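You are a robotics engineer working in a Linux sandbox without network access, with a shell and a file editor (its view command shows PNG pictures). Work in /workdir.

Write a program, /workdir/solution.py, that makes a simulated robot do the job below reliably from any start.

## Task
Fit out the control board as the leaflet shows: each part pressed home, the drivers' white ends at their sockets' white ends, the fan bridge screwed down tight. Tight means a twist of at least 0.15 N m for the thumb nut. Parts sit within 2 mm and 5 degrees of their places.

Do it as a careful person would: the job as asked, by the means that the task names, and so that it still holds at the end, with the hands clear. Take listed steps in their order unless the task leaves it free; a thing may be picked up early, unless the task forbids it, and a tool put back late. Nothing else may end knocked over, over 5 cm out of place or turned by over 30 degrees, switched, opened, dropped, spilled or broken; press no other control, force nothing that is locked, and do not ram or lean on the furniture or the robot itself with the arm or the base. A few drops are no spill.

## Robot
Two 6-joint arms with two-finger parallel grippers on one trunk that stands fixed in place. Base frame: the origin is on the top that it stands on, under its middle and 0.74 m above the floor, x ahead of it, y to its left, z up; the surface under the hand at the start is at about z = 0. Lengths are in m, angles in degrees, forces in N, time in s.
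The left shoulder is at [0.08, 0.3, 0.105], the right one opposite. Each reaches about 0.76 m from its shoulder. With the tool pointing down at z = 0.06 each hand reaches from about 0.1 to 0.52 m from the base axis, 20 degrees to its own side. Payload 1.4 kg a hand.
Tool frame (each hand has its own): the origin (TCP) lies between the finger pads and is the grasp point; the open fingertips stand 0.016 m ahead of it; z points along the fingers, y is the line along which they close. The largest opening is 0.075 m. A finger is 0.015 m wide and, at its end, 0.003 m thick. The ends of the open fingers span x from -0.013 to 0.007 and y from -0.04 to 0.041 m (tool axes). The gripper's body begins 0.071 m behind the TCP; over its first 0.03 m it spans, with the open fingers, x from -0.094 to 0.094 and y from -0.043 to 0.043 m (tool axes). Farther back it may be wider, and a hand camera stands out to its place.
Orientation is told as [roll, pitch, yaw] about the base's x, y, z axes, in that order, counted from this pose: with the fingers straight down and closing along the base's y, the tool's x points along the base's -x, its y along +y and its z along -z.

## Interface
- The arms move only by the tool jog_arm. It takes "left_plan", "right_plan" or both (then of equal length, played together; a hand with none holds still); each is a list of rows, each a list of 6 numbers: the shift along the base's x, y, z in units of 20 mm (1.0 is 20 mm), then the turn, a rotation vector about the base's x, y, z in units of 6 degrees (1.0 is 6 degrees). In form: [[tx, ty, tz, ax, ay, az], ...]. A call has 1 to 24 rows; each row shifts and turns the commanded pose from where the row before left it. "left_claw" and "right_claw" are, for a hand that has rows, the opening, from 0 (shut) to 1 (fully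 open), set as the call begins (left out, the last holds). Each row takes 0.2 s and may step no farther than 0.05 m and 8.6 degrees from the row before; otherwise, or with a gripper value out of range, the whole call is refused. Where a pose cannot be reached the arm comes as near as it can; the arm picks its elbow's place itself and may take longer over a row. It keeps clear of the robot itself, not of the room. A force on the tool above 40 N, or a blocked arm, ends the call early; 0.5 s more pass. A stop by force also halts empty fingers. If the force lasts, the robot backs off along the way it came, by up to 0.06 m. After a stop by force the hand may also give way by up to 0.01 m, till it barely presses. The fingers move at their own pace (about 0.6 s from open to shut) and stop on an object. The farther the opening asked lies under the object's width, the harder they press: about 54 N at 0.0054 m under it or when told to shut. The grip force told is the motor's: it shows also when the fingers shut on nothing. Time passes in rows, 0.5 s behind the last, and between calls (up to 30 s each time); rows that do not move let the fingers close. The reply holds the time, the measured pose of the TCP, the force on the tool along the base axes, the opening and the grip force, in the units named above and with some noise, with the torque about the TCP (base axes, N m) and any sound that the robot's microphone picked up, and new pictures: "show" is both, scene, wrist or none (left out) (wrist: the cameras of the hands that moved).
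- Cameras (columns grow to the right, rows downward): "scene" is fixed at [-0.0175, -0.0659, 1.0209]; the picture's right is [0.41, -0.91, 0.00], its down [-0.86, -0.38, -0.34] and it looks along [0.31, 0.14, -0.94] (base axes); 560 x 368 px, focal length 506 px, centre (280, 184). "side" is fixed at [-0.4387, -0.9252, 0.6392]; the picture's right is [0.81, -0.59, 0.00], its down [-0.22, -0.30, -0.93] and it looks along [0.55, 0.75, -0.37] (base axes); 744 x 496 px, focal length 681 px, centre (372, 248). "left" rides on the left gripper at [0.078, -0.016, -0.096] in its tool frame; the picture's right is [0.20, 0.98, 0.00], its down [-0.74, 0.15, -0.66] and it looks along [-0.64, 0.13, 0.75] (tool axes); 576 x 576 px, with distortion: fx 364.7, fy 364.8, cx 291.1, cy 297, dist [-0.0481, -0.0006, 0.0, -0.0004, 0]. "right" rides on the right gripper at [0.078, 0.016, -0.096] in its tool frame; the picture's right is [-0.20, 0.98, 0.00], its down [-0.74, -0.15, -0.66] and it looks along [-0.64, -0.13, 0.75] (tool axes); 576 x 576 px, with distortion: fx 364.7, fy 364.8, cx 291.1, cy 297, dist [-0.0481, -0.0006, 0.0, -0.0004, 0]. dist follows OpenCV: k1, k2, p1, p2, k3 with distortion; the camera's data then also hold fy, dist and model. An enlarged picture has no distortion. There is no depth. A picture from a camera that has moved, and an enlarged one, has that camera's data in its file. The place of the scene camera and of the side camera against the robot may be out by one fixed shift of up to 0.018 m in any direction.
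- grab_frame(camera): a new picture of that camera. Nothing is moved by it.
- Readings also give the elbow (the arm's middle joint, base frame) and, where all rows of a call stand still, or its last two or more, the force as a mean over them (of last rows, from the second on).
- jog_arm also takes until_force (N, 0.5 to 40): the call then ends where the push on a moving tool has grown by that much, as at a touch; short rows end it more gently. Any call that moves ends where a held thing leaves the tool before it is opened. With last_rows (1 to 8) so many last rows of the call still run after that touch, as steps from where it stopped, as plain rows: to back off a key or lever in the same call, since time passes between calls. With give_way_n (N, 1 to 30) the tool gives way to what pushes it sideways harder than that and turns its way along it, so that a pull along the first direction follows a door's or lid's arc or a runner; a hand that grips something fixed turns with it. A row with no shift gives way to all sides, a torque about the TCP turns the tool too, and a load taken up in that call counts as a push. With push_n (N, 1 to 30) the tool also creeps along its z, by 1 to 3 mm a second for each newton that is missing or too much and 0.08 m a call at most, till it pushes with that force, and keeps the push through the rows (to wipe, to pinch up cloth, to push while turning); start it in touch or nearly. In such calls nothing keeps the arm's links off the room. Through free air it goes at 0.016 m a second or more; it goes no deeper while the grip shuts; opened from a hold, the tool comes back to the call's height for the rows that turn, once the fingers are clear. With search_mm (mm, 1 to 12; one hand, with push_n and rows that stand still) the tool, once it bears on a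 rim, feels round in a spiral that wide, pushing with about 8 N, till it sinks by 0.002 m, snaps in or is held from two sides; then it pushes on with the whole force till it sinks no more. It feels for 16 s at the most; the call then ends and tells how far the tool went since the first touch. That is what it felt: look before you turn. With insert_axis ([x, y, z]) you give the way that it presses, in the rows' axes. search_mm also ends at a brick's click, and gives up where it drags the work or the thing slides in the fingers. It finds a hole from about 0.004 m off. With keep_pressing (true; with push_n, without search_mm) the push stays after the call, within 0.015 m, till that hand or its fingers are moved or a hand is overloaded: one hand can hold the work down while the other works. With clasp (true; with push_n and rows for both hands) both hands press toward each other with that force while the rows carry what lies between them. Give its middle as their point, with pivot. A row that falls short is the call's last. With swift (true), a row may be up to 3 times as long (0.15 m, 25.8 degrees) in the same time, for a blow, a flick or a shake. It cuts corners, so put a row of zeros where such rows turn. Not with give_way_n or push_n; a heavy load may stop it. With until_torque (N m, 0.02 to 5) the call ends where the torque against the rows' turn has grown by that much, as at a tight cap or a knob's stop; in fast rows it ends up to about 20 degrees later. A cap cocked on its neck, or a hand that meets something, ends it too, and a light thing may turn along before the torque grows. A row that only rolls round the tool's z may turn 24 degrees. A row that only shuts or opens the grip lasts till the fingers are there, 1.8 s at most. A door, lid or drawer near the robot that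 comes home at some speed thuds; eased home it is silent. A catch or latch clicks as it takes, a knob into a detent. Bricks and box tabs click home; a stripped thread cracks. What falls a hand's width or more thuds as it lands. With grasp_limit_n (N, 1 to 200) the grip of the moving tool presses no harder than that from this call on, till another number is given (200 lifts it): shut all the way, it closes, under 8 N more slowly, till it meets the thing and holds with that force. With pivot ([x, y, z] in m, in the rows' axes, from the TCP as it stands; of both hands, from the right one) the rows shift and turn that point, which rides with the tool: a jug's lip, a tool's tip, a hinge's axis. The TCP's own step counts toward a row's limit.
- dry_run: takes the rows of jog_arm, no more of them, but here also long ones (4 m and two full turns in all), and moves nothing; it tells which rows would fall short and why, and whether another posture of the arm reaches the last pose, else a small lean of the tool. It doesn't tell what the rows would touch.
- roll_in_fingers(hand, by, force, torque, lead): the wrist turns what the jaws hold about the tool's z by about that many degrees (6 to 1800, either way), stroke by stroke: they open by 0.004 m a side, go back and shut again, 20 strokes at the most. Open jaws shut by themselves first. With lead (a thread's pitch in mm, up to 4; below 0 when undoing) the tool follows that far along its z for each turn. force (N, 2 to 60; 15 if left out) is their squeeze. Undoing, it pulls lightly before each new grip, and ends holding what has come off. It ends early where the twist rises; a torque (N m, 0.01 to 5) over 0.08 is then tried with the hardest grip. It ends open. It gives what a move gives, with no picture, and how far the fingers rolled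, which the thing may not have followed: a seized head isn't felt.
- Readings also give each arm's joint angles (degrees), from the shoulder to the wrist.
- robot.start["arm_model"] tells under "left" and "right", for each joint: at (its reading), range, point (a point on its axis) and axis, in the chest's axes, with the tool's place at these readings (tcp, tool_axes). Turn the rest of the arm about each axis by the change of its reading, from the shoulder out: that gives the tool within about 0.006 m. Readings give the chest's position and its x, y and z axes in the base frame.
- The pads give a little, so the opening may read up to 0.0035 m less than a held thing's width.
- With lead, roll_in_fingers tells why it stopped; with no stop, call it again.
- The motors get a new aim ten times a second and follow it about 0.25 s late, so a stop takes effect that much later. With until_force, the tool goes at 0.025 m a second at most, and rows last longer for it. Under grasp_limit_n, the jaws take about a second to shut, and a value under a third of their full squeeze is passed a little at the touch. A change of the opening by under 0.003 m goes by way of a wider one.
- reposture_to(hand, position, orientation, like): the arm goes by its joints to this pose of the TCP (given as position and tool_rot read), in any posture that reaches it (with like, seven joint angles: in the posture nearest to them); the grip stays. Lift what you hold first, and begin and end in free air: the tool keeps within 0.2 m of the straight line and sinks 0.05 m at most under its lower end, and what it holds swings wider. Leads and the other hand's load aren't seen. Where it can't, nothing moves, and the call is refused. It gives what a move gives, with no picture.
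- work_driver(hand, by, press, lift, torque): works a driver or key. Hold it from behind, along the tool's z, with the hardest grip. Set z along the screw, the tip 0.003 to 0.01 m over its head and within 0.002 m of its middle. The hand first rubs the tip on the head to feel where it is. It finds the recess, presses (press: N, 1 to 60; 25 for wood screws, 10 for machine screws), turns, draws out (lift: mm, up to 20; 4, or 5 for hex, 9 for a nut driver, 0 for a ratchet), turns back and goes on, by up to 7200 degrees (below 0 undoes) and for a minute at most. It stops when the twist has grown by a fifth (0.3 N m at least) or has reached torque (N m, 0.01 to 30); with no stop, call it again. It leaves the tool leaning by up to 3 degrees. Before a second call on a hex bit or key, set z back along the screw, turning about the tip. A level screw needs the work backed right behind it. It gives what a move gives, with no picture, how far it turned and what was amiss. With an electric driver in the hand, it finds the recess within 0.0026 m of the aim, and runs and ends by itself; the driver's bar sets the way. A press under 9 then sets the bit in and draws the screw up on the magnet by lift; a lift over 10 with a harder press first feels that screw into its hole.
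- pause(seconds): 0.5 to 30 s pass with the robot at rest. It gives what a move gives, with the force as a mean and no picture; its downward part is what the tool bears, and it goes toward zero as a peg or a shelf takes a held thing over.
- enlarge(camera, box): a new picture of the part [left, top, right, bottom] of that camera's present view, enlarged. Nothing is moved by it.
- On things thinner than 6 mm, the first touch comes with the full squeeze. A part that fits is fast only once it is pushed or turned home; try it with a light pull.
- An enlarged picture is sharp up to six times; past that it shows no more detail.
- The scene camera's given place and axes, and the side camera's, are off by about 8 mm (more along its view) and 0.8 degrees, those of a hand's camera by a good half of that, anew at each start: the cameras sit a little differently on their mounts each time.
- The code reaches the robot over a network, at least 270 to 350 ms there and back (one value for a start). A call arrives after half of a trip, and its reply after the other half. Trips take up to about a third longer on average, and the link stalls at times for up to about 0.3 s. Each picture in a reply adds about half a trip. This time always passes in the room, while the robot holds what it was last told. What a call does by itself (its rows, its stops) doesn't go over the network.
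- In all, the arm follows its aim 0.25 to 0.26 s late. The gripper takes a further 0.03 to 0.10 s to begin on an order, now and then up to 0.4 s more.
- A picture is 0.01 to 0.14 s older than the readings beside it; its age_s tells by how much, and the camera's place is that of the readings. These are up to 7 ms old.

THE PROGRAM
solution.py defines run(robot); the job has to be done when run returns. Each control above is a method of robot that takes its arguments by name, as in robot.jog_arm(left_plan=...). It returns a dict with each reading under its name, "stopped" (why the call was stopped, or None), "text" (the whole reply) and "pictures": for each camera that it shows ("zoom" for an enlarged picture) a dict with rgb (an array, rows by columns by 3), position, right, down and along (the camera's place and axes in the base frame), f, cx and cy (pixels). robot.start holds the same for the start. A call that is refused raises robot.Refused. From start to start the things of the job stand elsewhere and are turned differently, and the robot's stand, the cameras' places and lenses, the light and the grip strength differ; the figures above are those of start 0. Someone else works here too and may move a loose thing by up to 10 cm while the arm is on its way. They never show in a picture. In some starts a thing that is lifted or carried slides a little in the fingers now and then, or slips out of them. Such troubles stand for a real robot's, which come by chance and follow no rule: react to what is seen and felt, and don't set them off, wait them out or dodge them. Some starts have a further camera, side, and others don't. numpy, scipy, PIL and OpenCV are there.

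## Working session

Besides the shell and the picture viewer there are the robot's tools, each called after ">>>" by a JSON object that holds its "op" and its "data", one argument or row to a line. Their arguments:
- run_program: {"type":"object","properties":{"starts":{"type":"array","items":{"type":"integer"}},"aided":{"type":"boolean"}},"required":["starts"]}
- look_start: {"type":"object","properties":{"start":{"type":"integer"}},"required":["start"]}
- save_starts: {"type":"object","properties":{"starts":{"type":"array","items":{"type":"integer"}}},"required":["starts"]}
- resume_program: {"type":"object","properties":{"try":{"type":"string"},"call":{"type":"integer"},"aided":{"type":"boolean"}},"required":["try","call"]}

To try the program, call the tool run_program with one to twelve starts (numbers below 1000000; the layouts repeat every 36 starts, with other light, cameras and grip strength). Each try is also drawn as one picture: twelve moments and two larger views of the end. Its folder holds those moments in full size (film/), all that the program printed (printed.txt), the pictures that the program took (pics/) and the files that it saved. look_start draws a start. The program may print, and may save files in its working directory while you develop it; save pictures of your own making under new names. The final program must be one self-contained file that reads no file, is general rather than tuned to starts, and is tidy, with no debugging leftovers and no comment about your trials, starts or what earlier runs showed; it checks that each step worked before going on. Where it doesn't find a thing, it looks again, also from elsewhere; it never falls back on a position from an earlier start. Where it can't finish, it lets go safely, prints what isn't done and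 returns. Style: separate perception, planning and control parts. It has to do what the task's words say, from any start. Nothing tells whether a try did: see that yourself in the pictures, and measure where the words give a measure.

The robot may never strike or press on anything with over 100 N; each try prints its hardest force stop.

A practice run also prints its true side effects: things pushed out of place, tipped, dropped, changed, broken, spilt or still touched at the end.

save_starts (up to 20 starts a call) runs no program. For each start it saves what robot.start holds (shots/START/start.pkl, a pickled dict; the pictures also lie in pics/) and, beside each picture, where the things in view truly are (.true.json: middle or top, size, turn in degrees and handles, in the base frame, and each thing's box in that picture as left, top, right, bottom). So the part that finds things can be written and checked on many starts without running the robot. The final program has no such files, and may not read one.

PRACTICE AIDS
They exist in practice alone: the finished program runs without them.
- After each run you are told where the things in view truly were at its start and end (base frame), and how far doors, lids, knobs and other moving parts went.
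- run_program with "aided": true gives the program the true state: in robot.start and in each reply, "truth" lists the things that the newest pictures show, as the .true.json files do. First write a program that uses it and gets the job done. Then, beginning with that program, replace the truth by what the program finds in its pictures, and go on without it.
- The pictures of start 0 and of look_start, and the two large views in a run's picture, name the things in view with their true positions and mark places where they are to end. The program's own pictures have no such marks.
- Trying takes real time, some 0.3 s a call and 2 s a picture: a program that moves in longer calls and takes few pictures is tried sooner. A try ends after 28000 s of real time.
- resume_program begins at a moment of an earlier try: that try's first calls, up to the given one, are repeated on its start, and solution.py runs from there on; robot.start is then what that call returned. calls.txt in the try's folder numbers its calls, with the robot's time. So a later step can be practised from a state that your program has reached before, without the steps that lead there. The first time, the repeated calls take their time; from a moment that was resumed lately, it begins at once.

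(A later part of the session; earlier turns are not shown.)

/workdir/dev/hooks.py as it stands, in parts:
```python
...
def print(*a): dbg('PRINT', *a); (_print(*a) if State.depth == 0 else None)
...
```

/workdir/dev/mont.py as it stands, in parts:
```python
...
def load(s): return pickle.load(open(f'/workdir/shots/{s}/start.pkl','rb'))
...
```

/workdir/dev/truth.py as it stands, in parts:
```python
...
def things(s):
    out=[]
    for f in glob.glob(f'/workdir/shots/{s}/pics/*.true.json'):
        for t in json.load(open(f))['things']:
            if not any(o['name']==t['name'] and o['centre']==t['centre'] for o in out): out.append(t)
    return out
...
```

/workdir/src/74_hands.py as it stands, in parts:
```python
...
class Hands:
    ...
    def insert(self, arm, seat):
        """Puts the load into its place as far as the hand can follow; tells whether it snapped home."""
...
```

```bash
cd /workdir && ls runs/019_start54 runs/019_start54/pics | head -40; cat dev/truth.py; python3 - <<'E'
import json,glob
for s in (18,24,32):
    f=glob.glob(f'/workdir/shots/{s}/pics/*scene.true.json')+glob.glob(f'/workdir/shots/{s}/*scene.true.json')
    d=json.load(open(f[0]))
    print(s, type(d))
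    for t in (d if isinstance(d,list) else d.get('things',d)):
        if 'gold' in str(t) or 'board' in str(t.get('name','')) or 'FEED' in str(t): print('  ',t)
E
```

```text
runs/019_start54:
calls.txt
debug.txt
film
film.png
log.pkl
pics
printed.txt
solution.py

runs/019_start54/pics:
000_left.json
000_left.png
000_right.json
000_right.png
000_scene.json
000_scene.png
000_side.json
000_side.png
001_zoom.json
001_zoom.png
002_zoom.json
002_zoom.png
008_zoom.json
008_zoom.png
011_zoom.json
011_zoom.png
014_zoom.json
014_zoom.png
017_zoom.json
017_zoom.png
019_zoom.json
019_zoom.png
023_zoom.json
023_zoom.png
026_zoom.json
026_zoom.png
028_zoom.json
028_zoom.png
031_zoom.json
import json,glob,numpy as np
def things(s):
    out=[]
    for f in glob.glob(f'/workdir/shots/{s}/pics/*.true.json'):
        for t in json.load(open(f))['things']:
            if not any(o['name']==t['name'] and o['centre']==t['centre'] for o in out): out.append(t)
    return out
if __name__=='__main__':
    import collections
    allt=collections.defaultdict(list)
    for s in range(36):
        T=things(s)
        c=collections.Counter(t['name'] for t in T)
        print(s, sum(c[k] for k in ['stepper driver','terminal plug','blade fuse','plug-in relay','thumb nut','fan bridge']), [(t['name'][:9],t['centre'],t['yaw'],t['tilt'],t['foot_top_z']) for t in T if t['name'] in ('stepper driver','terminal plug','plug-in relay','thumb nut','fan bridge','blade fuse') and (t['tilt'] not in ((0,) if t['name']!='blade fuse' else (87,)) or t['foot_top_z'][0]>0.001 and t['name']!='stepper driver')])
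        for t in T: allt[t['name']].append(t['centre']+[t['yaw'],t['tilt']])
    for k,v in allt.items():
        v=np.array(v); print(k,len(v),v.min(0),v.max(0))
    im=np.full((800,1400,3),255,np.uint8)
    import cv2
    col={'stepper driver':(255,0,0),'terminal plug':(0,160,0),'blade fuse':(0,0,255),'plug-in relay':(0,200,255),'thumb nut':(100,100,100),'fan bridge':(0,100,255),'parts stand':(0,0,0),'antistatic pad':(255,0,255)}
    P=lambda x,y:(int(700-y*1300),int(780-x*1300))
    for k in col:
        for v in allt[k]:
            cv2.circle(im,P(*v[:2]),5,col[k],-1)
            if k=='fan bridge':
                d=np.array([np.cos(np.radians(v[3])),np.sin(np.radians(v[3]))])*0.086
                cv2.line(im,P(*(np.array(v[:2])+d)),P(*(np.array(v[:2])-d)),col[k],1)
    for x in np.arange(0,0.61,0.1): cv2.line(im,P(x,-.5),P(x,.5),(200,200,200)); cv2.putText(im,f'{x:.1f}',P(x,.52),0,.5,(0,0,0))
    for y in np.arange(-.5,0.51,0.1): cv2.line(im,P(0,y),P(.6,y),(200,200,200)); cv2.putText(im,f'{y:.1f}',P(0,y),0,.5,(0,0,0))
    cv2.circle(im,P(.06,.3),20,(0,0,0));cv2.circle(im,P(.06,-.3),20,(0,0,0))
    cv2.imwrite('/workdir/tmp/a.png',im)
18 <class 'dict'>
24 <class 'dict'>
32 <class 'dict'>
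```

```bash
cd /workdir && grep -n "gold" runs/019_start54/debug.txt | head -60; cat dev/offline.py
```

```text
10:  56  143   identify #8 gold driver@[393. 180.  -5.] up[ 0.1 -0.2  1. ] ev 4 lead 22 sup 0.24 low -18.8
11:  57  143   identify #9 gold driver@[362.  68.  16.] up[-0. -0.  1.] ev 241 lead 103 sup 0.59 low 4.8
207: 338  780  > fit driver FEED gold driver [391.2 -57.3  24.1]
208: 338  780   > advance gold driver@[362.  68.  18.] up[-0. -0.  1.] [391.2 -57.3  24.1]
210: 342  789    identify #112 gold driver@[361.  68.  18.] up[-0. -0.  1.] ev 251 lead 76 sup 0.71 low 6.3
211: 342  789    plan gold driver@[361.  68.  18.] up[-0. -0.  1.]  -> Move(12.3 L w15+11 lean -35>-35 [160.  75.] up[ 0. -0.  1.] org[ 8.   0.  22.2])  (cpu 9)
212: 342  789    > pick gold driver@[361.  68.  18.] up[-0. -0.  1.] Move(12.3 L w15+11 lean -35>-35 [160.  75.] up[ 0. -0.  1.] org[ 8.   0.  22.2])
216: 348  813     reach_round gold driver@[361.  68.  18.] up[-0. -0.  1.] Move(12.3 L w15+11 lean -35>-35 [160.  75.] up[ 0. -0.  1.] org[ 8.   0.  22.2]) -> left err [-0.2  0.2 -0.1  0.3 -0.   0.1] 
217: 356  831    SETBACK in pick gold driver@[361.  68.  18.] up[-0. -0.  1.] Move(12.3 L w15+11 lean -35>-35 [160.  75.] up[ 0. -0.  1.] org[ 8.   0.  22.2]) : the gold driver is caught
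218: 356  831   PRINT driver FEED: the gold driver is caught; trying again
220: 358  834   > advance gold driver@[359.  74.  18.] up[-0.1 -0.1  1. ] [391.2 -57.3  24.1]
222: 361  838    identify #116 gold driver@[357.  74.  18.] up[-0. -0.  1.] ev 338 lead 115 sup 0.78 low 6.2
223: 361  838    plan gold driver@[357.  74.  18.] up[-0. -0.  1.]  -> Move(3.2 R w15+11 lean -20>-20 final up[0. 0. 1.] org[ 6.4 -0.  23.1])  (cpu 9)
224: 361  838    > pick gold driver@[357.  74.  18.] up[-0. -0.  1.] Move(3.2 R w15+11 lean -20>-20 final up[0. 0. 1.] org[ 6.4 -0.  23.1])
228: 376  882     reach_round gold driver@[357.  74.  18.] up[-0. -0.  1.] Move(3.2 R w15+11 lean -20>-20 final up[0. 0. 1.] org[ 6.4 -0.  23.1]) -> right err [-0.2  0.  -0.7 -0.   0.1 -0.1] 
236: 390  913   > advance gold driver@[359.  72.  17.] up[-0.   0.1  1. ] [391.2 -57.3  24.1]
238: 395  922    identify #121 gold driver@[357.  72.  18.] up[ 0. -0.  1.] ev 388 lead 107 sup 0.85 low 6.1
239: 395  922    plan gold driver@[357.  72.  18.] up[ 0. -0.  1.]  -> Move(3.2 R w15+11 lean -35>-35 final up[0. 0. 1.] org[ 8.  -0.  20.7])  (cpu 8)
240: 395  922    > pick gold driver@[357.  72.  18.] up[ 0. -0.  1.] Move(3.2 R w15+11 lean -35>-35 final up[0. 0. 1.] org[ 8.  -0.  20.7])
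244: 407  958     reach_round gold driver@[357.  72.  18.] up[ 0. -0.  1.] Move(3.2 R w15+11 lean -35>-35 final up[0. 0. 1.] org[ 8.  -0.  20.7]) -> right err [ 1.2  0.7  0.5  0.  -0.4 -0.3] 
245: 415  976    SETBACK in pick gold driver@[357.  72.  18.] up[ 0. -0.  1.] Move(3.2 R w15+11 lean -35>-35 final up[0. 0. 1.] org[ 8.  -0.  20.7]) : the gold driver is caught
246: 415  976   PRINT driver FEED: the gold driver is caught; trying again
248: 417  980   > advance gold driver@[356.  73.  19.] up[-0.  -0.2  1. ] [391.2 -57.3  24.1]
250: 421  988    identify #125 gold driver@[357.  74.  18.] up[ 0. -0.  1.] ev 325 lead 77 sup 0.85 low 6.4
252: 424  998    identify #127 gold driver@[357.  74.  17.] up[-0. -0.  1.] ev 652 lead 176 sup 0.85 low 5.8
253: 424  998    plan gold driver@[357.  74.  18.] up[-0. -0.  1.]  -> Move(3.1 R w15+11 lean -35>-35 final up[0. 0. 1.] org[ 8.  -0.  20.7])  (cpu 10)
254: 424  998    > pick gold driver@[357.  74.  18.] up[-0. -0.  1.] Move(3.1 R w15+11 lean -35>-35 final up[0. 0. 1.] org[ 8.  -0.  20.7])
258: 436 1045     reach_round gold driver@[357.  74.  18.] up[-0. -0.  1.] Move(3.1 R w15+11 lean -35>-35 final up[0. 0. 1.] org[ 8.  -0.  20.7]) -> right err [-0.6 -0.2  0.5  0.1  0.1 -0.1] 
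259: 444 1062    SETBACK in pick gold driver@[357.  74.  18.] up[-0. -0.  1.] Move(3.1 R w15+11 lean -35>-35 final up[0. 0. 1.] org[ 8.  -0.  20.7]) : the gold driver is caught
260: 444 1062   PRINT driver FEED: the gold driver is caught; trying again
262: 446 1066   > advance gold driver@[356.  75.  19.] up[ 0.  -0.2  1. ] [391.2 -57.3  24.1]
264: 450 1074    identify #131 gold driver@[357.  75.  18.] up[ 0. -0.  1.] ev 329 lead 69 sup 0.83 low 6.3
266: 453 1084    identify #133 gold driver@[357.  75.  18.] up[ 0. -0.  1.] ev 676 lead 209 sup 0.84 low 6.2
267: 453 1084    plan gold driver@[357.  75.  18.] up[ 0. -0.  1.]  -> Move(2.9 L w15+11 lean -25>-25 final up[0. 0. 1.] org[ 5.   0.  22.8])  (cpu 9)
268: 453 1084    > pick gold driver@[357.  75.  18.] up[ 0. -0.  1.] Move(2.9 L w15+11 lean -25>-25 final up[0. 0. 1.] org[ 5.   0.  22.8])
272: 463 1122     reach_round gold driver@[357.  75.  18.] up[ 0. -0.  1.] Move(2.9 L w15+11 lean -25>-25 final up[0. 0. 1.] org[ 5.   0.  22.8]) -> left err [-0.9  0.  -0.3  1.1 -0.4  0.3] 
273: 471 1140    SETBACK in pick gold driver@[357.  75.  18.] up[ 0. -0.  1.] Move(2.9 L w15+11 lean -25>-25 final up[0. 0. 1.] org[ 5.   0.  22.8]) : the gold driver is caught
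274: 471 1140   PRINT driver FEED: the gold driver is caught; trying again
276: 473 1144   > advance gold driver@[359.  76.  18.] up[ 0.1 -0.1  1. ] [391.2 -57.3  24.1]
278: 476 1146    identify #137 gold driver@[357.  77.  18.] up[-0. -0.  1.] ev 302 lead 76 sup 0.73 low 6.6
279: 476 1146    plan gold driver@[357.  77.  18.] up[-0. -0.  1.]  -> Move(3.1 R w15+11 lean -34>-35 final up[0. 0. 1.] org[ 8.  -0.  20.7])  (cpu 10)
280: 476 1146    > pick gold driver@[357.  77.  18.] up[-0. -0.  1.] Move(3.1 R w15+11 lean -34>-35 final up[0. 0. 1.] org[ 8.  -0.  20.7])
284: 487 1182     reach_round gold driver@[357.  77.  18.] up[-0. -0.  1.] Move(3.1 R w15+11 lean -34>-35 final up[0. 0. 1.] org[ 8.  -0.  20.7]) -> right err [ 0.7 -0.   0.6 -0.1 -0.3 -0.1] 
285: 495 1199    SETBACK in pick gold driver@[357.  77.  18.] up[-0. -0.  1.] Move(3.1 R w15+11 lean -34>-35 final up[0. 0. 1.] org[ 8.  -0.  20.7]) : the gold driver is caught
286: 495 1199   PRINT driver FEED: the gold driver is caught; trying again
288: 497 1202   > advance gold driver@[357.  77.  19.] up[ 0.  -0.2  1. ] [391.2 -57.3  24.1]
290: 501 1211    identify #141 gold driver@[358.  78.  18.] up[ 0. -0.  1.] ev 366 lead 70 sup 0.86 low 6.3
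292: 504 1221    identify #143 gold driver@[358.  78.  17.] up[-0.  0.  1.] ev 723 lead 202 sup 0.87 low 5.7
293: 504 1221    plan gold driver@[358.  78.  17.] up[-0.  0.  1.]  -> Move(3.3 R w15+11 lean -35>-35 final up[0. 0. 1.] org[ 8.  -0.  20.7])  (cpu 11)
294: 504 1221    > pick gold driver@[358.  78.  17.] up[-0.  0.  1.] Move(3.3 R w15+11 lean -35>-35 final up[0. 0. 1.] org[ 8.  -0.  20.7])
298: 515 1265     reach_round gold driver@[358.  78.  17.] up[-0.  0.  1.] Move(3.3 R w15+11 lean -35>-35 final up[0. 0. 1.] org[ 8.  -0.  20.7]) -> right err [ 1.   1.2  0.6  0.2 -0.3 -0. ] 
299: 523 1282    SETBACK in pick gold driver@[358.  78.  17.] up[-0.  0.  1.] Move(3.3 R w15+11 lean -35>-35 final up[0. 0. 1.] org[ 8.  -0.  20.7]) : the gold driver is caught
300: 523 1282   PRINT driver FEED: the gold driver is caught; trying again
302: 525 1286   > advance gold driver@[356.  80.  19.] up[ 0.  -0.2  1. ] [391.2 -57.3  24.1]
304: 529 1294    identify #147 gold driver@[358.  79.  18.] up[ 0. -0.  1.] ev 379 lead 88 sup 0.86 low 6.2
305: 529 1294    plan gold driver@[358.  79.  18.] up[ 0. -0.  1.]  -> Move(2.9 L w15+11 lean -35>-35 final up[0. 0. 1.] org[ 8.  -0.  20.7])  (cpu 10)
306: 529 1294    > pick gold driver@[358.  79.  18.] up[ 0. -0.  1.] Move(2.9 L w15+11 lean -35>-35 final up[0. 0. 1.] org[ 8.  -0.  20.7])
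310: 537 1323     reach_round gold driver@[358.  79.  18.] up[ 0. -0.  1.] Move(2.9 L w15+11 lean -35>-35 final up[0. 0. 1.] org[ 8.  -0.  20.7]) -> left err [-0.7  0.4 -0.5  1.  -0.2  0.4] 
311: 545 1340    SETBACK in pick gold driver@[358.  79.  18.] up[ 0. -0.  1.] Move(2.9 L w15+11 lean -35>-35 final up[0. 0. 1.] org[ 8.  -0.  20.7]) : the gold driver is caught
312: 545 1340   PRINT driver FEED: the gold driver is caught; trying again
exec(open('/workdir/dev/env.py').read())
KINDS_ALL=[*SMALL_KINDS,BRIDGE]; SHAPES={k.name:k.shape for k in KINDS_ALL}|{'board':BOARD,'pad':PAD,'stand':STAND}
_h=open('/workdir/dev/hooks.py').read()
exec(_h[_h.index('def restore('):_h.index('_advance =')]); exec(_h[_h.index('def show('):_h.index('def trace(')])
def shp(n): return SHAPES[n] if n in SHAPES else gripper_shape(n)
def job_of(run,which=-1,n=None):
    s=int(run.split('start')[1].split('_')[0]); import os
    f=f'/workdir/shots/{s}/start.pkl'
    st=pickle.load(open(f if os.path.exists(f) else f'/workdir/shots/{s%36}/start.pkl','rb'))
    job=Job(NS(start=st)); states=[k for t,k in logof(run) if t=='state']
    restore(job,states[which] if n is None else [k for k in states if k['n']<=n][-1]); return job
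```

```bash
cd /workdir && cat dev/fits.py; python3 dev/fits.py raw 019_start54 112 116 121 147; python3 - <<'E'
import sys; sys.path.insert(0,'/workdir/dev')
from truth import things
for s in (18,24,32):
    for t in things(s):
        if t['name']=='stepper driver' or 'board' in t['name']: print(s,t)
E
```

```text
# fits.py run n1 n2 ... : overlay of logged fits
exec(open('/workdir/dev/env.py').read())
K={k.name:k.shape for k in [*SMALL_KINDS,BRIDGE]}|{'board':BOARD,'pad':PAD,'stand':STAND}
def shp(n): return K[n] if n in K else gripper_shape(n)
ims=[]; run=None; L=None; raw=False
for a in sys.argv[1:]:
    if a=='raw': raw=True; continue
    if 'start' in a: run=a; L={k['n']:k for t,k in logof(run) if t=='fit'}; continue
    k=L[int(a)]; v=unpack(k['view']); bl=[(shp(n),w) for n,w in k['blockers']]
    im=draw(v,shp(k['shape']),k['pose'],blockers=bl) if k['caller']!='chart' else bgr(v)
    cv2.putText(im,'%s #%s %s'%(run,a,k['caller']),(4,16),0,.55,(255,255,255)); ims.append(im)
    if raw: ims.append(bgr(v))
c=3 if len(ims)<=6 and not raw else 4
tile(ims,min(c,len(ims)),'tmp/a.png',1 if len(ims)<=3 else 0.8 if len(ims)<=6 else 0.62)
18 {'name': 'stepper driver', 'centre': [0.309, 0.255, 0.014], 'size': [0.015, 0.02, 0.023], 'yaw': -119.0, 'tilt': 18, 'foot_top_z': [0.0, 0.028], 'box': [439, 245, 456, 262]}
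18 {'name': 'stepper driver', 'centre': [0.177, 0.091, 0.012], 'size': [0.015, 0.02, 0.023], 'yaw': 118.0, 'tilt': 0, 'foot_top_z': [0.0, 0.023], 'box': [340, 269, 357, 288]}
18 {'name': 'stepper driver', 'centre': [0.234, 0.175, 0.017], 'size': [0.015, 0.02, 0.023], 'yaw': -58.0, 'tilt': 0, 'foot_top_z': [0.005, 0.028], 'box': [388, 253, 404, 270]}
18 {'name': 'stepper driver', 'centre': [0.348, 0.065, 0.018], 'size': [0.015, 0.02, 0.023], 'yaw': 43.0, 'tilt': 0, 'foot_top_z': [0.006, 0.029], 'box': [457, 276, 475, 291]}
24 {'name': 'stepper driver', 'centre': [0.237, 0.189, 0.017], 'size': [0.015, 0.02, 0.023], 'yaw': 15.0, 'tilt': 0, 'foot_top_z': [0.005, 0.028], 'box': [305, 373, 321, 400]}
24 {'name': 'stepper driver', 'centre': [0.168, 0.16, 0.017], 'size': [0.015, 0.02, 0.023], 'yaw': 179.0, 'tilt': 0, 'foot_top_z': [0.005, 0.028], 'box': [375, 363, 392, 391]}
24 {'name': 'stepper driver', 'centre': [0.139, 0.239, 0.012], 'size': [0.015, 0.02, 0.023], 'yaw': -106.0, 'tilt': 180, 'foot_top_z': [0.0, 0.023], 'box': [390, 405, 417, 438]}
24 {'name': 'stepper driver', 'centre': [0.289, 0.025, 0.018], 'size': [0.015, 0.02, 0.023], 'yaw': -4.0, 'tilt': 0, 'foot_top_z': [0.006, 0.029], 'box': [295, 314, 311, 336]}
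32 {'name': 'stepper driver', 'centre': [0.346, 0.136, 0.012], 'size': [0.015, 0.02, 0.023], 'yaw': -20.0, 'tilt': 0, 'foot_top_z': [0.0, 0.023], 'box': [230, 366, 252, 392]}
32 {'name': 'stepper driver', 'centre': [0.259, 0.109, 0.012], 'size': [0.015, 0.02, 0.023], 'yaw': -123.0, 'tilt': 0, 'foot_top_z': [0.0, 0.023], 'box': [309, 348, 331, 375]}
32 {'name': 'stepper driver', 'centre': [0.264, 0.248, 0.017], 'size': [0.015, 0.02, 0.023], 'yaw': -35.0, 'tilt': 0, 'foot_top_z': [0.005, 0.028], 'box': [299, 426, 324, 459]}
32 {'name': 'stepper driver', 'centre': [0.353, 0.057, 0.018], 'size': [0.015, 0.02, 0.023], 'yaw': -33.0, 'tilt': 0, 'foot_top_z': [0.006, 0.029], 'box': [233, 323, 254, 348]}
```

View /workdir/tmp/a.png

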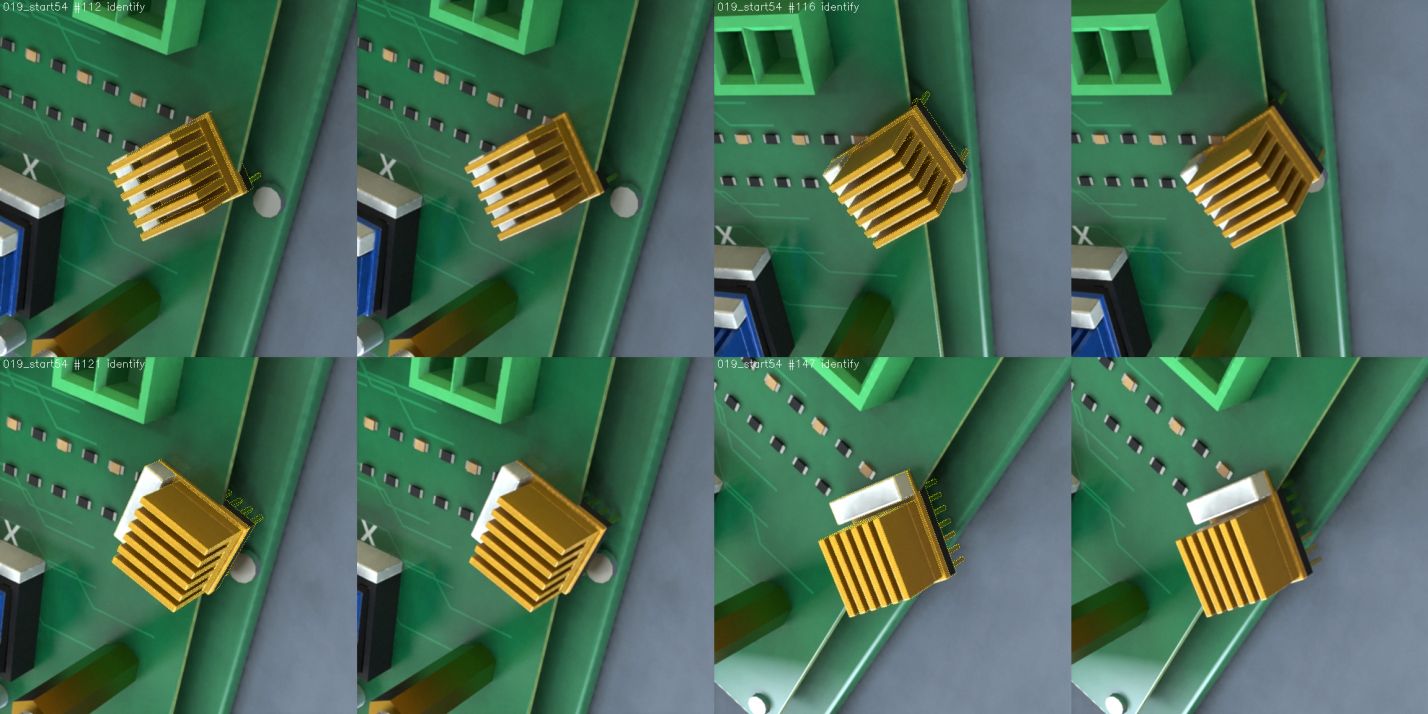

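```bash
cd /workdir && for r in runs/019_*; do echo $r $(stat -c %y $r/solution.py | cut -c12-19) $(stat -c %y $r/pics/001_zoom.png | cut -c12-19) $(stat -c %y $r/debug.txt | cut -c12-19) $(stat -c %y $r/film.png| cut -c12-19) $(tail -1 $r/debug.txt | cut -c1-60) $(ls $r/pics/*.png | wc -l); done; cat dev/hooks.py; cat dev/e5.py dev/e7.py
```

```text
runs/019_start39 23:38:56 00:00:00 00:19:52 00:00:00 880 2044 END wall 2453 cpu 311 191
runs/019_start4 23:38:56 00:00:00 23:47:25 00:00:00 138 376 END wall 505 cpu 113 61
runs/019_start54 23:38:56 00:00:00 00:27:04 00:00:00 939 2356 END wall 2884 cpu 619 213
runs/019_start68 23:38:57 00:00:00 00:24:58 00:00:00 822 2222 END wall 2758 cpu 643 192


# ---- development hooks ----
import pickle, time, sys, traceback, functools, collections
np.set_printoptions(precision=2, suppress=True, linewidth=200)
_logf = open('log.pkl', 'wb')
def log(tag, **k):
    pickle.dump((tag, k), _logf); _logf.flush()
def pack(view):
    return dict(png=cv2.imencode('.jpg', np.uint8(np.clip(view.rgb, 0, 255)), [cv2.IMWRITE_JPEG_QUALITY, 96, cv2.IMWRITE_JPEG_SAMPLING_FACTOR, cv2.IMWRITE_JPEG_SAMPLING_FACTOR_444])[1], f=view.f, cx=view.centre[0] + .5, cy=view.centre[1] + .5, camera=view.camera.copy())
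G = collections.namedtuple('G', '')  # placeholder
class TimeUp(Exception): pass
class State: cap = 3000; over = 0; spy = None; job = None; depth = 0; shots = 0
class Spy:
    def __init__(s, robot):
        s.r = robot; s.start = robot.start; s.Refused = robot.Refused; s.n = 0; s.t0 = time.time(); s.clock = 0; s.last = robot.start; State.spy = s
    def __getattr__(s, name):
        if name.startswith('__'): raise AttributeError(name)
        def call(**k):
            s.n += 1
            if s.clock > State.cap:
                State.over += 1
                if State.over == 1 or State.over > 40: raise TimeUp()
            r = getattr(s.r, name)(**k); s.clock = r.get('clock') or s.clock
            if 'left_position' in r: s.last = r
            extra = [l for l in r.get('text', '').split('\n') if l and not l.startswith(('left_', 'right_', 'chest', 'clock', 'left joints', 'right joints', 'stops so far')) and 'times; it has' not in l]
            if extra: dbg('[%s]' % name, ' | '.join(extra)[:500])
            log('call', n=s.n, name=name, args=k, reply={a: b for a, b in r.items() if a not in ('pictures', 'text')})
            return r
        return call
_out = open('debug.txt', 'w', buffering=1)
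_print = print
def dbg(*a): _print('%4d %4.0f' % (State.spy.n, State.spy.clock) if State.spy else '', ' ' * State.depth, *a, file=_out)
def print(*a): dbg('PRINT', *a); (_print(*a) if State.depth == 0 else None)
KINDS_ALL = [*SMALL_KINDS, BRIDGE]
NAMES = {id(k.shape): k.name for k in KINDS_ALL}; NAMES[id(BOARD)] = 'board'; NAMES[id(PAD)] = 'pad'; NAMES[id(STAND)] = 'stand'
for _g in range(-2, 80): NAMES[id(gripper_shape(_g))] = _g
SHAPES = {k.name: k.shape for k in KINDS_ALL} | {'board': BOARD, 'pad': PAD, 'stand': STAND}
def pb(blockers): return [(NAMES[id(s)], w) for s, w in blockers if id(s) in NAMES]
def show(v):
    if isinstance(v, Part): return '%s@%s up%s' % (v.kind.name, np.round(v.middle), np.round(v.pose[2, :3], 1))
    if isinstance(v, Arm): return v.side
    if isinstance(v, Kind): return v.name
    if isinstance(v, Move):
        lean = lambda T: round(float(np.degrees(np.arccos(np.clip(-(T @ v.grasp)[2, 2], -1, 1))) * np.sign((T @ v.grasp)[2, 0] + 1e-9)))
        return 'Move(%.1f %s w%.0f+%.0f lean %d>%d %s up%s org%s)' % (v.cost, 'LR'[v.arm], v.width, v.spare, lean(v.source), lean(v.target), 'final' if v.final else np.round(v.target[:2, 3]), np.round(v.target[2, :3]), np.round(inv(v.grasp)[:3, 3], 1))
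    if isinstance(v, np.ndarray): return str(np.round(v[:3, 3], 1)) if v.shape == (4, 4) else str(np.round(v, 2)) if v.size < 8 else ''
    if isinstance(v, (tuple, list)): return '(' + ' '.join(show(x) for x in v[:3]) + ')'
    if isinstance(v, (float, np.floating)): return '%.2f' % v
    return str(v) if isinstance(v, (str, int, bool, np.bool_, type(None))) else ''
def trace(cls, name, after=None, enter=False):
    f = getattr(cls, name)
    @functools.wraps(f)
    def g(self, *a, **k):
        head = name + ' ' + ' '.join(show(x) for x in a)
        if enter: dbg('>', head)
        State.depth += 1; t = time.process_time()
        try: r = f(self, *a, **k)
        except Setback as e:
            State.depth -= 1
            if not getattr(e, 'told', 0): e.told = 1; dbg('SETBACK in', head, ':', e)
            raise
        State.depth -= 1; t = time.process_time() - t
        extra = after(self, r, *a, **k) if after else ''
        if extra is not None and not (enter and r is None and not extra): dbg(name if enter else head, '->', show(r), extra, '(cpu %.0f)' % t if t > 4 and not enter else '')
        return r
    setattr(cls, name, g)
def keep(tag, view, shape, where, blockers, **k):
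    State.shots += 1
    log('fit', n=State.shots, call=State.spy.n, caller=tag, view=pack(view), pose=where, blockers=pb(blockers), shape=NAMES.get(id(shape)), **k); return '#%d' % State.shots
_track, _identify, _fit_shape, _Chart = track, identify, fit_shape, Chart
def track(view, kind, expected, prior, blockers, *a):
    fit = _track(view, kind, expected, prior, blockers, *a); c = sys._getframe(1).f_code.co_name
    if c == 'fit_in_views' and sys._getframe(2).f_code.co_name != 'inspect': return fit
    dbg(c, keep(c, view, kind.shape, fit.pose, blockers, start=expected, prior=prior), np.round(difference(fit.pose, expected), 1), 'sup %.2f' % fit.support); return fit
def identify(views, kinds, centre, *a, **kw):
    r = _identify(views, kinds, centre, *a, **kw)
    if r:
        p = r[0].part; dbg('identify', keep('identify', views[-1][0], p.kind.shape, p.pose, views[-1][1], centre=centre, kinds=[k.name for k in kinds], nviews=len(views)), show(p), 'ev %.0f lead %.0f sup %.2f low %.1f' % (r[0].evidence, lead_of(r), r[0].support, p.corners[:, 2].min()))
    return r
def fit_shape(view, shape, start, prior, reach=1.5, blockers=(), **k):
    fit = _fit_shape(view, shape, start, prior, reach, blockers, **k); f = sys._getframe(1); c = f.f_code.co_name
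    if c == 'register':
        p = f.f_locals['point']; dbg(NAMES[id(shape)], keep(c, view, shape, fit.pose, blockers, start=start), np.round(apply(fit.pose @ inv(start), p) - p, 1), 'sup %.2f n %d' % (fit.support, fit.points))
    return fit
_find_in_seat = find_in_seat
def find_in_seat(view, kind, seat, blockers):
    fit = _find_in_seat(view, kind, seat, blockers); dbg('seat', keep('seat', view, kind.shape, fit.pose, blockers, start=seat), 'sup %.2f' % fit.support); return fit
class Chart(_Chart):
    def __init__(s, view, blockers):
        _Chart.__init__(s, view, blockers); dbg('chart', keep('chart', view, PAD, np.eye(4), blockers), np.round(view.camera[:3, 3]))
def _force(arm): return 'F%s gap %.1f' % (np.array(State.spy.last[arm.side + '_contact_force']), arm.gap)
def _rel(arm): return ('part-seat %s ' % np.round(offset_from(arm.load.kind, arm.carried, State.seatpose), 1) if arm.load and getattr(State, 'seatpose', None) is not None and np.linalg.norm(arm.carried[:3, 3] - State.seatpose[:3, 3]) < 25 else 'z %.1f ' % arm.tool[2, 3]) + _force(arm)
def snapshot(job):
    b = job.bench; t = b.terrain
    return dict(n=State.spy.n, fixtures={NAMES[id(s)]: w for s, w in b.fixtures.items()}, parts=[(p.kind.name, p.pose, p.covariance, p.home) for p in b.parts], terrain=np.packbits([t.free, t.shown, t.paper]),
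                arms=[dict(errors=a.model.errors, command=a.command, q=a.q, aim=a.aim, play=a.play, lead=a.lead, in_step=a.in_step, gap=a.gap) for a in job.trunk.arms], undone=list(job.undone))
def restore(job, d):
    b = job.bench; K = {k.name: k for k in KINDS_ALL}
    b.fixtures = {SHAPES[n]: w for n, w in d['fixtures'].items()}; b.parts = [Part(K[n], w, c, h) for n, w, c, h in d['parts']]
    b.terrain.free, b.terrain.shown, b.terrain.paper = np.unpackbits(d['terrain'])[:3 * NOWHERE.size].reshape(3, *NOWHERE.shape) > 0; b.terrain.update()
    for a, s in zip(job.trunk.arms, d['arms']):
        a.model.adopt(s["errors"]); a.command = s.get("command", a.kinematics.forward(s["aim"])); a.q, a.aim, a.play, a.lead, a.in_step, a.gap = (s[k] for k in ('q', 'aim', 'play', 'lead', 'in_step', 'gap'))
    job.undone = list(d['undone'])
_advance = Job.advance
def advance(self, part, seat):
    State.seatpose = seat; log('state', **snapshot(self)); return _advance(self, part, seat)
Job.advance = advance
def _surveyed(self, r, *a):
    if State.job: log('state', **snapshot(State.job))
    return 'missing %s fixtures %s' % ([k.name for k in KINDS_ALL if self.bench.missing(k)], [NAMES[id(s)] for s in self.bench.fixtures])
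trace(Eyes, 'calibrate'); trace(Eyes, 'survey', _surveyed, True); trace(Eyes, 'check_seat')
trace(Trunk, 'move', lambda *a, **k: None); trace(Arm, 'jog', lambda *a, **k: None)
trace(Arm, 'lower', lambda s, r, *a: _rel(s)); trace(Arm, 'push', lambda s, r, *a: _rel(s))
trace(Hands, 'pick', lambda s, r, *a: _force(r), True); trace(Hands, 'reach_round', lambda s, r, p, m: 'err %s' % np.round(difference(r.tool, p.pose @ m.grasp), 1))
trace(Hands, 'set_down', None, True); trace(Hands, 'insert', None, True); trace(Hands, 'line_up', lambda s, r, arm, seat: _rel(arm) + ' q3 %.0f' % arm.q[2]); trace(Hands, 'press', None, True); trace(Hands, 'recover', None, True)
trace(Hands, 'screw_down', None, True); trace(Job, 'plan'); trace(Job, 'make_room', None, True); trace(Job, 'advance', None, True); trace(Job, 'fit', None, True)
_init = Job.__init__
def __init__(self, robot): _init(self, robot); State.job = self
Job.__init__ = __init__
_follow = Arm.follow
def follow(self, way, *a, **k):
    _follow(self, way, *a, **k)
    if k.get('force'): State.twists.append('%.2f/%.1f' % (self.torque[2], (self.aim - self.q)[5]))
Arm.follow = follow
_stroke = Hands.stroke
def stroke(self, arm, *a):
    State.twists = []
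    try: return _stroke(self, arm, *a)
    finally: dbg('twists', ' '.join(State.twists))
Hands.stroke = stroke
def start_number(): return int(os.getcwd().split('start')[-1].split('_')[0])
_run = run
def run(robot):
    try: _run(Spy(robot))
    except TimeUp: dbg('TIME UP')
    except Exception: dbg(traceback.format_exc()); raise
    finally: dbg('END wall %.0f cpu %.0f' % (time.time() - State.spy.t0, time.process_time()))
ONLY = {1: (3, 4), 2: (3, 4), 24: (0,), 18: (0,)}
State.cap = 1400
def carry_out(self):
    self.eyes.calibrate(); self.eyes.survey()
    for k in ONLY[start_number()]:
        for name, kind, place in STEPS[k]: self.fit(name, kind, self.bench.board @ pose(place))
Job.carry_out = carry_out
def nut_truth():
    tr = State.truth['things'] if isinstance(State.truth, dict) else State.truth
    return [(t['centre'], t['yaw']) for t in tr if 'nut' in t['name']]
State.truth = None
_ga = Spy.__getattr__
def __getattr__(s, name):
    f = _ga(s, name)
    def call(**k):
        r = f(**k)
        if r.get('truth'): State.truth = r['truth']
        return r
    return call
Spy.__getattr__ = __getattr__
_stroke2 = Hands.stroke
def stroke(self, arm, tools, opening, n):
    global NUT_TWIST
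    try: dbg('truth', nut_truth())
    except Exception as e: dbg('truth?', repr(e), str(State.truth)[:600])
    r = _stroke2(self, arm, tools, opening, n)
    if r and start_number() == 2 and not getattr(State, 'cracked', 0):
        State.cracked = 1; keep, NUT_TWIST = NUT_TWIST, 9
        try:
            for _ in range(2):
                arm.view(); dbg('EXTRA truth', nut_truth()); arm.settle(tools[0], (0.6, 0.6, 1.5, 1.5, 1.5, 5), EZ * 7, rounds=3)
                _stroke2(self, arm, tools[:26], opening, 5)
            arm.view(); dbg('EXTRA truth', nut_truth())
        finally: NUT_TWIST = keep
    return r
Hands.stroke = stroke
State.cap = 3600
_carry_out = Job.carry_out
def tip(job, nut, ups):
    job.eyes.inspect(nut)
    def wanted(pl):
        ms = [m for m in pl.through(*pl.taking(nut.pose), ups) if m.cost < np.inf]
        return min(ms, key=lambda m: m.cost, default=None)
    move = job.plan(nut, wanted)
    arm = job.hands.pick(nut, move)
    rests, NUT.rests = NUT.rests, ups
    try: job.hands.set_down(arm, move.target)
    finally: NUT.rests = rests
def carry_out(self):
    if start_number() >= 36: return _carry_out(self)
    self.eyes.calibrate(); self.eyes.survey()
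    a, b = self.bench.loose(NUT)
    for nut, ups in ((a, (EX, -EX)), (b, (EX, -EX)), (b, (-EZ,))):
        try: tip(self, nut, ups)
        except Setback as e: print('tip', e); self.hands.recover()
    for nut in self.bench.loose(NUT):
        for sight in itertools.islice(self.eyes.close_views(nut), 3): identify([sight], [NUT], nut.middle, guess=nut)
    olds = self.bench.loose(NUT)
    for nut in olds: self.eyes.lose(nut, nut.middle)
    self.eyes.survey(olds[0].middle, [NUT])
    for nut in olds:
        if all(np.linalg.norm(p.middle - nut.middle) > 15 for p in self.bench.loose(NUT)): self.bench.parts.append(nut); dbg('READDED', show(nut))
    self.bench.last_seen.clear()
    for k in (3, 4):
        for name, kind, place in STEPS[k]: self.fit(name, kind, self.bench.board @ pose(place))
Job.carry_out = carry_out
```

```bash
cd /workdir && cat src/50_space.py src/15_kinematics.py
```

```text
# ======================================================================================
# Planning: free space, routes and viewpoints
# ======================================================================================

DOWN = np.diag([-1.0, 1.0, -1.0])


def box_between(where, lo, hi):
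    """A box is the pose of its middle and its half sizes."""
    return where @ pose((np.asarray(lo) + hi) / 2), (np.asarray(hi, float) - lo) / 2


def bounding_boxes(shape, where):
    return [box_between(where, shape.lo.min(0), shape.hi.max(0))]


def solid_boxes(shape, where):
    return [box_between(where, lo, hi) for lo, hi in zip(shape.lo, shape.hi) if hi[2] - lo[2] > 1.5]


def box_blockers(boxes):
    return [(Shape([block(0, 0, 2 * half[0], 2 * half[1], -half[2], half[2], "black")]), where) for where, half in boxes]


def box_gaps(points, radii, boxes, within):
    """For each set of spheres, the least distance to each box (`within` at most)."""
    gaps = np.full((len(points), len(boxes)), float(within))
    flat = points.reshape(-1, 3)
    owner, radii = np.repeat(np.arange(len(points)), points.shape[1]), np.tile(radii, len(points))
    low = np.flatnonzero(flat[:, 2] - radii < 50 + within)
    sets = [(flat[rows], owner[rows], radii[rows], flat[rows].T.copy()) for rows in (low, slice(None))]
    for k, (where, half) in enumerate(boxes):
        middle, extent = where[:3, 3], np.abs(where[:3, :3]) @ half + within
        spots, owners, sizes, axes = sets[int(middle[2] + extent[2] > 50 + within)]
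        near = np.flatnonzero(np.abs(axes[0] - middle[0]) < extent[0] + sizes)
        near = near[(np.abs(spots[near, 1:] - middle[1:]) < extent[1:] + sizes[near, None]).all(1)]
        beyond = np.abs((spots[near] - middle) @ where[:3, :3]) - half
        distance = np.linalg.norm(np.maximum(beyond, 0), axis=1) + np.minimum(beyond.max(1), 0)
        np.minimum.at(gaps[:, k], owners[near], distance - sizes[near])
    return gaps


def finger_points(opening, shut_to):
    """Points on the outer faces of the open fingers and on the edges of their inner faces when shut."""
    points = []
    for z in (16, 14.5, 11, 7, 3, -2, -8, -15, -23, -32, -41, -52, -69):
        back, front, inner, outer = (np.interp(-z, -FINGER[:, 0], column) for column in FINGER.T[1:])
        across = np.linspace(back, front, int((front - back) / (3.5 + 0.14 * (16 - z))) + 2)
        for side in (-1, 1):
            points += [(x, side * (opening / 2 + outer), z) for x in across]
            points += [(x, side * (shut_to / 2 + inner), z) for x in (back, front)]
    return points


class Reach:
    """Where one arm can go, and how close it then comes to the things around; it shuns joints that gave trouble."""

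    def __init__(self, model, terrain):
        self.model, self.kinematics, self.terrain, self.shunned = model, model.kinematics, terrain, []
        self.side = np.sign(self.kinematics.base[1])

    def hand(self, opening, shut_to=None, load=None):
        """Spheres in the tool's frame that cover the hand, and a load (shape, pose) in it."""
        points = finger_points(opening, opening if shut_to is None else shut_to)
        points += [(x, y, z) for x in (-94, -69, -44, -19, 6) for y in (-45, -22, 0, 22, 45) for z in (-69, -90)]
        points += list(apply(self.model.told_mount, list(itertools.product((-11, 0, 11), (-11, 0, 11), (0, -14, -28)))))
        points = np.array(points)
        radii = 0.03 * np.maximum(np.linalg.norm(points - (0, 0, 10), axis=1) - 20, 0)
        extra = [(-44, 0, -115, 34), (-44, 0, -140, 34), (10, 0, -135, 10), (35, 0, -128, 10), (60, 0, -120, 10)]
        if load is not None:
            shape, where = load
            lo, hi = shape.lo.min(0), shape.hi.max(0)
            grid = itertools.product(*(np.linspace(a, b, int((b - a) / 14) + 2) for a, b in zip(lo, hi)))
            extra += [(*point, 0.5) for point in apply(where, list(grid))]
        return np.r_[np.c_[points, radii], extra]

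    def limbs(self, tools):
        return apply(self.model.foot, self.kinematics.limbs(inv(self.model.foot) @ tools))

    def gaps(self, tools, hand, boxes, within):
        """Distances of hand and arm to each box, the terrain, the arm itself and the table, for a stack of tool poses."""
        points = np.einsum("kij,nj->kni", tools[:, :3, :3], hand[:, :3]) + tools[:, None, :3, 3]
        limbs = self.limbs(tools)
        forearm = [limbs[:, 1] + share * (limbs[:, 2] - limbs[:, 1]) for share in (0.3, 0.55, 0.8)]
        arm = np.concatenate([limbs[:, 1:], np.stack(forearm, 1)], 1)
        spheres, radii = np.concatenate([points, arm], 1), np.r_[hand[:, 3], 50, 46, 40, 42, 36, 36, 36]
        table = (spheres[..., 2] - radii).min(1)
        upper = limbs[:, 1] - limbs[:, 0]
        from_shoulder = points[:, ::4] - limbs[:, :1]
        share = np.clip(np.einsum("kni,ki->kn", from_shoulder, upper) / self.kinematics.upper ** 2, 0, 1)
        own = (np.linalg.norm(from_shoulder - share[..., None] * upper[:, None], axis=2) - hand[::4, 3] - 38).min(1)
        terrain = (self.terrain.gaps(spheres) - radii).min(1)
        return np.minimum(np.c_[box_gaps(spheres, radii, boxes, within), terrain, own, table], within)

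    def joint_costs(self, tools):
        joints = self.model.rough_joints(tools)
        margin = self.kinematics.margin(joints)
        shunned = sum(3.5 * (np.abs(joints - q).max(-1) < 12) for q in self.shunned)
        return np.where(margin > 2.5, (np.maximum(9 - margin, 0) / 6) ** 2 + shunned, np.inf)

    def sway(self, tools):
        """A cost for fine work with the elbow so straight that the arm sways."""
        return np.nan_to_num(np.maximum(72 - self.model.rough_joints(tools)[:, 2], 0) / 12) ** 2

    def blind(self, tools, point, boxes):
        """For each tool pose, whether a box stands between the camera and a point."""
        sights = unit((tools @ self.model.mount)[:, :3, 3] - point)
        along = point + sights[:, None] * np.arange(20, 90, 6)[:, None]
        return box_gaps(along, np.full(along.shape[1], 3.0), boxes, 1.0).min(1, initial=1) < 0

    def costs(self, tools, hand, boxes, lift=0.0, comfort=6.0, table=True):
        """How awkward each tool pose is, with a straight lift from it: 0 in open space, infinite where it can't be had."""
        costs = self.joint_costs(tools) + np.minimum(self.joint_costs(pose(EZ * lift) @ tools), 12)
        for rows in np.array_split(np.flatnonzero(np.isfinite(costs)), np.isfinite(costs).sum() // 400 + 1):
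            if len(rows):
                gaps = self.gaps(tools[rows], hand, boxes, comfort)[:, :None if table else -1]
                costs[rows] += np.where(gaps.min(1) > 0.2, 2 * np.sum((1 - gaps / comfort) ** 2, axis=1), np.inf)
        return costs

    def limb_boxes(self, q, girth):
        limbs = self.limbs(self.model.tool(q))
        return [box_between(pose(a, rot_between(EZ, b - a)), np.full(3, -girth), girth + EZ * np.linalg.norm(b - a))
                for a, b in zip(limbs[:-1], limbs[1:])]

    def bulk(self, q):
        """Boxes round the arm as it stands, for the other arm to keep clear of."""
        tool = self.model.tool(q)
        hand = [box_between(tool, (-100, -65, -150), (15, 65, 16)), box_between(tool, (0, -40, -140), (115, 40, -80))]
        return hand + self.limb_boxes(q, 45)

    def lifted(self, q, shift):
        """Joints with the tool shifted, as nearly as the arm can."""
        moved = self.kinematics.joints(shifted(self.kinematics.forward(q), shift))
        return np.clip(q if np.isnan(moved).any() else moved, *(self.kinematics.range + (1.5, -1.5)).T)

    def ways(self, start, goal, hand):
        """Ways from joints to joints: straight, then raised and drawn in more and more, then by detours."""
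        steps = int(max(np.abs(goal - start).max() / 6, 2)) + 1
        swell = np.sin(np.linspace(0, np.pi, steps))[:, None]
        chance = np.random.default_rng(0)
        plain = [(np.zeros(6), *option) for option in sorted(itertools.product((0, 50, 110), (0, 48, 66, 100, 160)), key=sum)]
        detours = [(chance.normal(0, 8 + k / 4, 6), 0, 66) for k in range(60)]
        for bulge, inward, level in plain + detours:
            way = [start]
            for q, share in zip(np.linspace(start, goal, steps) + swell * bulge, np.minimum(2 * swell, 1)):
                tool = self.model.tool(q)
                lowest = (apply(tool, hand[:, :3])[:, 2] - hand[:, 3]).min()
                outward = unit((tool[:3, 3] - self.kinematics.base) * (1, 1, 0))
                way.append(self.lifted(q, EZ * max(level - lowest, 0) - outward * inward * share))
            yield np.array(way + [goal])

    def route(self, start, goal, hand, boxes, margin=14.0):
        """The first way that keeps the margin, or else the clearest that will do."""
        best = (4 - margin, None)
        for way in self.ways(start, goal, hand):
            tools = np.array([self.model.tool(q) for q in resample(way, self.kinematics, 0.35)])
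            gaps = self.gaps(tools, hand, boxes, margin).min(1)
            run = np.r_[0, np.cumsum(np.linalg.norm(np.diff(tools[:, :3, 3], axis=0), axis=1))]
            wanted = np.minimum(margin, np.minimum(gaps[0] + 0.2 * run, gaps[-1] + 0.2 * (run[-1] - run)) - 1)
            slack = np.nan_to_num(gaps - wanted, nan=-99).min()
            if slack >= 0:
                return way
            best = max(best, (slack, way), key=lambda option: option[0])
        return best[1]

    def viewpoints(self, target, distances, boxes, margin=20.0, sight=(0.0, -0.33, 1.0)):
        """Tool poses from which the camera has a free sight of a point, and the directions of sight."""
        turns = itertools.product(range(-40, 50, 10), (-30, -15, 0, 15, 30), range(-180, 180, 20))
        rotations = Rotation.from_euler("yxz", list(turns), degrees=True).as_matrix() @ DOWN
        ray = self.model.mount[:3, :3] @ unit(np.array(sight))
        rotations = rotations[(rotations @ ray)[:, 2] < -0.6]
        tools = np.tile(np.eye(4), (len(distances), len(rotations), 1, 1))
        tools[..., :3, :3] = rotations
        for row, distance in zip(tools, distances):
            row[:, :3, 3] = target - rotations @ (self.model.mount[:3, 3] + ray * distance)
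        tools = tools.reshape(-1, 4, 4)
        tools = tools[self.joint_costs(tools) < 0.3]
        tools = tools[self.gaps(tools, self.hand(FULL_OPENING)[::2], boxes, margin).min(1) >= margin]
        sights = tools[:, :3, :3] @ ray
        along = target - sights[:, None] * np.arange(24, min(distances), 10)[:, None]
        apart = box_gaps(target[None, None], np.zeros(1), boxes, 9.0)[0] > 2
        free = (box_gaps(along, np.full(along.shape[1], 8.0), boxes, 1.0)[:, apart] > 0).all(1)
        return tools[free], sights[free]


def resample(way, kinematics, pace=1.0, ease=False):
    """Joint angles along a way, a row's step apart at most; with `ease`, gentler at both ends."""
    dense = np.concatenate([np.linspace(a, b, int(np.abs(b - a).max() / 2) + 1, endpoint=False)
                            for a, b in zip(way[:-1], way[1:])] + [way[-1:]])
    tools = [kinematics.forward(q) for q in dense]
    sizes = [max(np.divide(pose_gap(a, b), (40, 7.5)).max(), 1e-6) for a, b in zip(tools[:-1], tools[1:])]
    run = np.r_[0, np.cumsum(np.maximum(sizes, np.abs(np.diff(dense, axis=0)).max(1) / 10))] / pace
    count = int(np.ceil(run[-1])) + 2 * ease
    speeds = np.minimum(1.0, 0.35 * np.minimum(np.arange(count), np.arange(count)[::-1]) + 0.3) if ease else np.ones(count)
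    marks = np.r_[0, np.cumsum(speeds)] / speeds.sum() * run[-1]
    return np.column_stack([np.interp(marks, run, column) for column in dense.T])


class Kinematics:
    """The six joints of one arm in closed form."""

    def __init__(self, model, chest):
        moving = [i for i, (lo, hi) in enumerate(model["range"]) if hi - lo > 5]
        self.at, self.range = np.array(model["at"])[moving], np.array(model["range"])[moving]
        self.points = (np.array(model["point"])[moving] + chest) * 1000
        self.axes = unit(np.array(model["axis"], float)[moving])
        self.tool = pose((np.array(model["tcp"]) + chest) * 1000, Rotation.from_matrix(np.array(model["tool_axes"]).T).as_matrix())
        P, A = self.points, self.axes
        wrist = P[4] + A[4] * ((P[5] - P[4]) @ A[4])
        self.wrist = apply(inv(self.tool), wrist)
        self.base = np.array([P[0, 0], P[0, 1], P[1, 2]])
        self.shoulder = np.linalg.norm((P[1] - P[0])[:2])
        self.upper, self.fore, self.hand = (np.linalg.norm(v) for v in (P[2] - P[1], P[3] - P[2], wrist - P[3]))
        raw = self._angles(self.tool)
        side = np.array([-np.sin(raw[0]), np.cos(raw[0]), 0])
        self.sign = np.sign([A[0, 2], *(A[1:4] @ side), A[4] @ np.cross(side, EZ), A[5] @ self.tool[:3, 2]])
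        self.zero = self.at - self.sign * np.degrees(raw)

    def _angles(self, tools):
        R = tools[..., :3, :3]
        wrist = tools[..., :3, 3] + R @ self.wrist - self.base
        heading = np.arctan2(wrist[..., 1], wrist[..., 0])
        out = np.stack([np.cos(heading), np.sin(heading), 0 * heading], -1)
        along = R[..., 2]
        lean = np.arcsin(np.clip(along[..., 1] * out[..., 0] - along[..., 0] * out[..., 1], -1, 1))
        dip = np.arctan2(-along[..., 2], np.sum(along * out, -1))
        dip = np.where(dip < -np.pi / 2, dip + 2 * np.pi, dip)
        r = np.sum(wrist * out, -1) - self.shoulder - self.hand * np.cos(dip)
        h = wrist[..., 2] + self.hand * np.sin(dip)
        fold = (r * r + h * h - self.upper ** 2 - self.fore ** 2) / (2 * self.upper * self.fore)
        elbow = np.arccos(np.where(np.abs(fold) <= 1, fold, np.nan))
        shoulder = -np.arctan2(h, r) - np.arctan2(self.fore * np.sin(elbow), self.upper + self.fore * fold)
        up = out * np.sin(dip)[..., None] + EZ * np.cos(dip)[..., None]
        roll = np.arctan2(np.sum(up * R[..., 1], -1), -np.sum(up * R[..., 0], -1))
        return np.stack([heading, shoulder, elbow, dip - shoulder - elbow, lean, roll], -1)

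    def joints(self, tools):
        """Joint angles for one tool pose or a stack of them; nan where out of reach."""
        return self.zero + self.sign * np.degrees(self._angles(tools))

    def margin(self, q):
        """Degrees that the joints keep from their limits (negative: out of reach)."""
        return np.nan_to_num(np.minimum(q - self.range[:, 0], self.range[:, 1] - q).min(-1), nan=-99.0)

    def chain(self, q):
        """A point on each joint's axis, each axis, and the tool pose."""
        T, points, axes = np.eye(4), [], []
        for point, axis, angle in zip(self.points, self.axes, q - self.at):
            points.append(apply(T, point))
            axes.append(T[:3, :3] @ axis)
            turn = rot(axis * angle)
            T = T @ pose(point - turn @ point, turn)
        return np.array(points), np.array(axes), T @ self.tool

    def forward(self, q):
        return self.chain(q)[2]

    def jacobian(self, q, point):
        """Shift of a point that rides with the tool, and the tool's turn, per degree of each joint."""
        points, axes, _ = self.chain(q)
        return np.r_[np.radians(np.cross(axes, point - points)).T, axes.T]

    def limbs(self, tools):
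        """Shoulder, elbow, forearm's end, wrist and wrist motor for a stack of tool poses."""
        heading, shoulder, elbow, bend = np.moveaxis(self._angles(tools)[..., :4, None], -2, 0)
        out = np.cos(heading) * EX + np.sin(heading) * EY
        dips = [shoulder, shoulder + elbow, shoulder + elbow + bend, shoulder + elbow + bend - np.pi / 2]
        links = [length * (out * np.cos(dip) - EZ * np.sin(dip))
                 for length, dip in zip((self.upper, self.fore, self.hand, 45.0), dips)]
        return np.cumsum(np.stack([self.base + self.shoulder * out] + links, -2), axis=-2)
```

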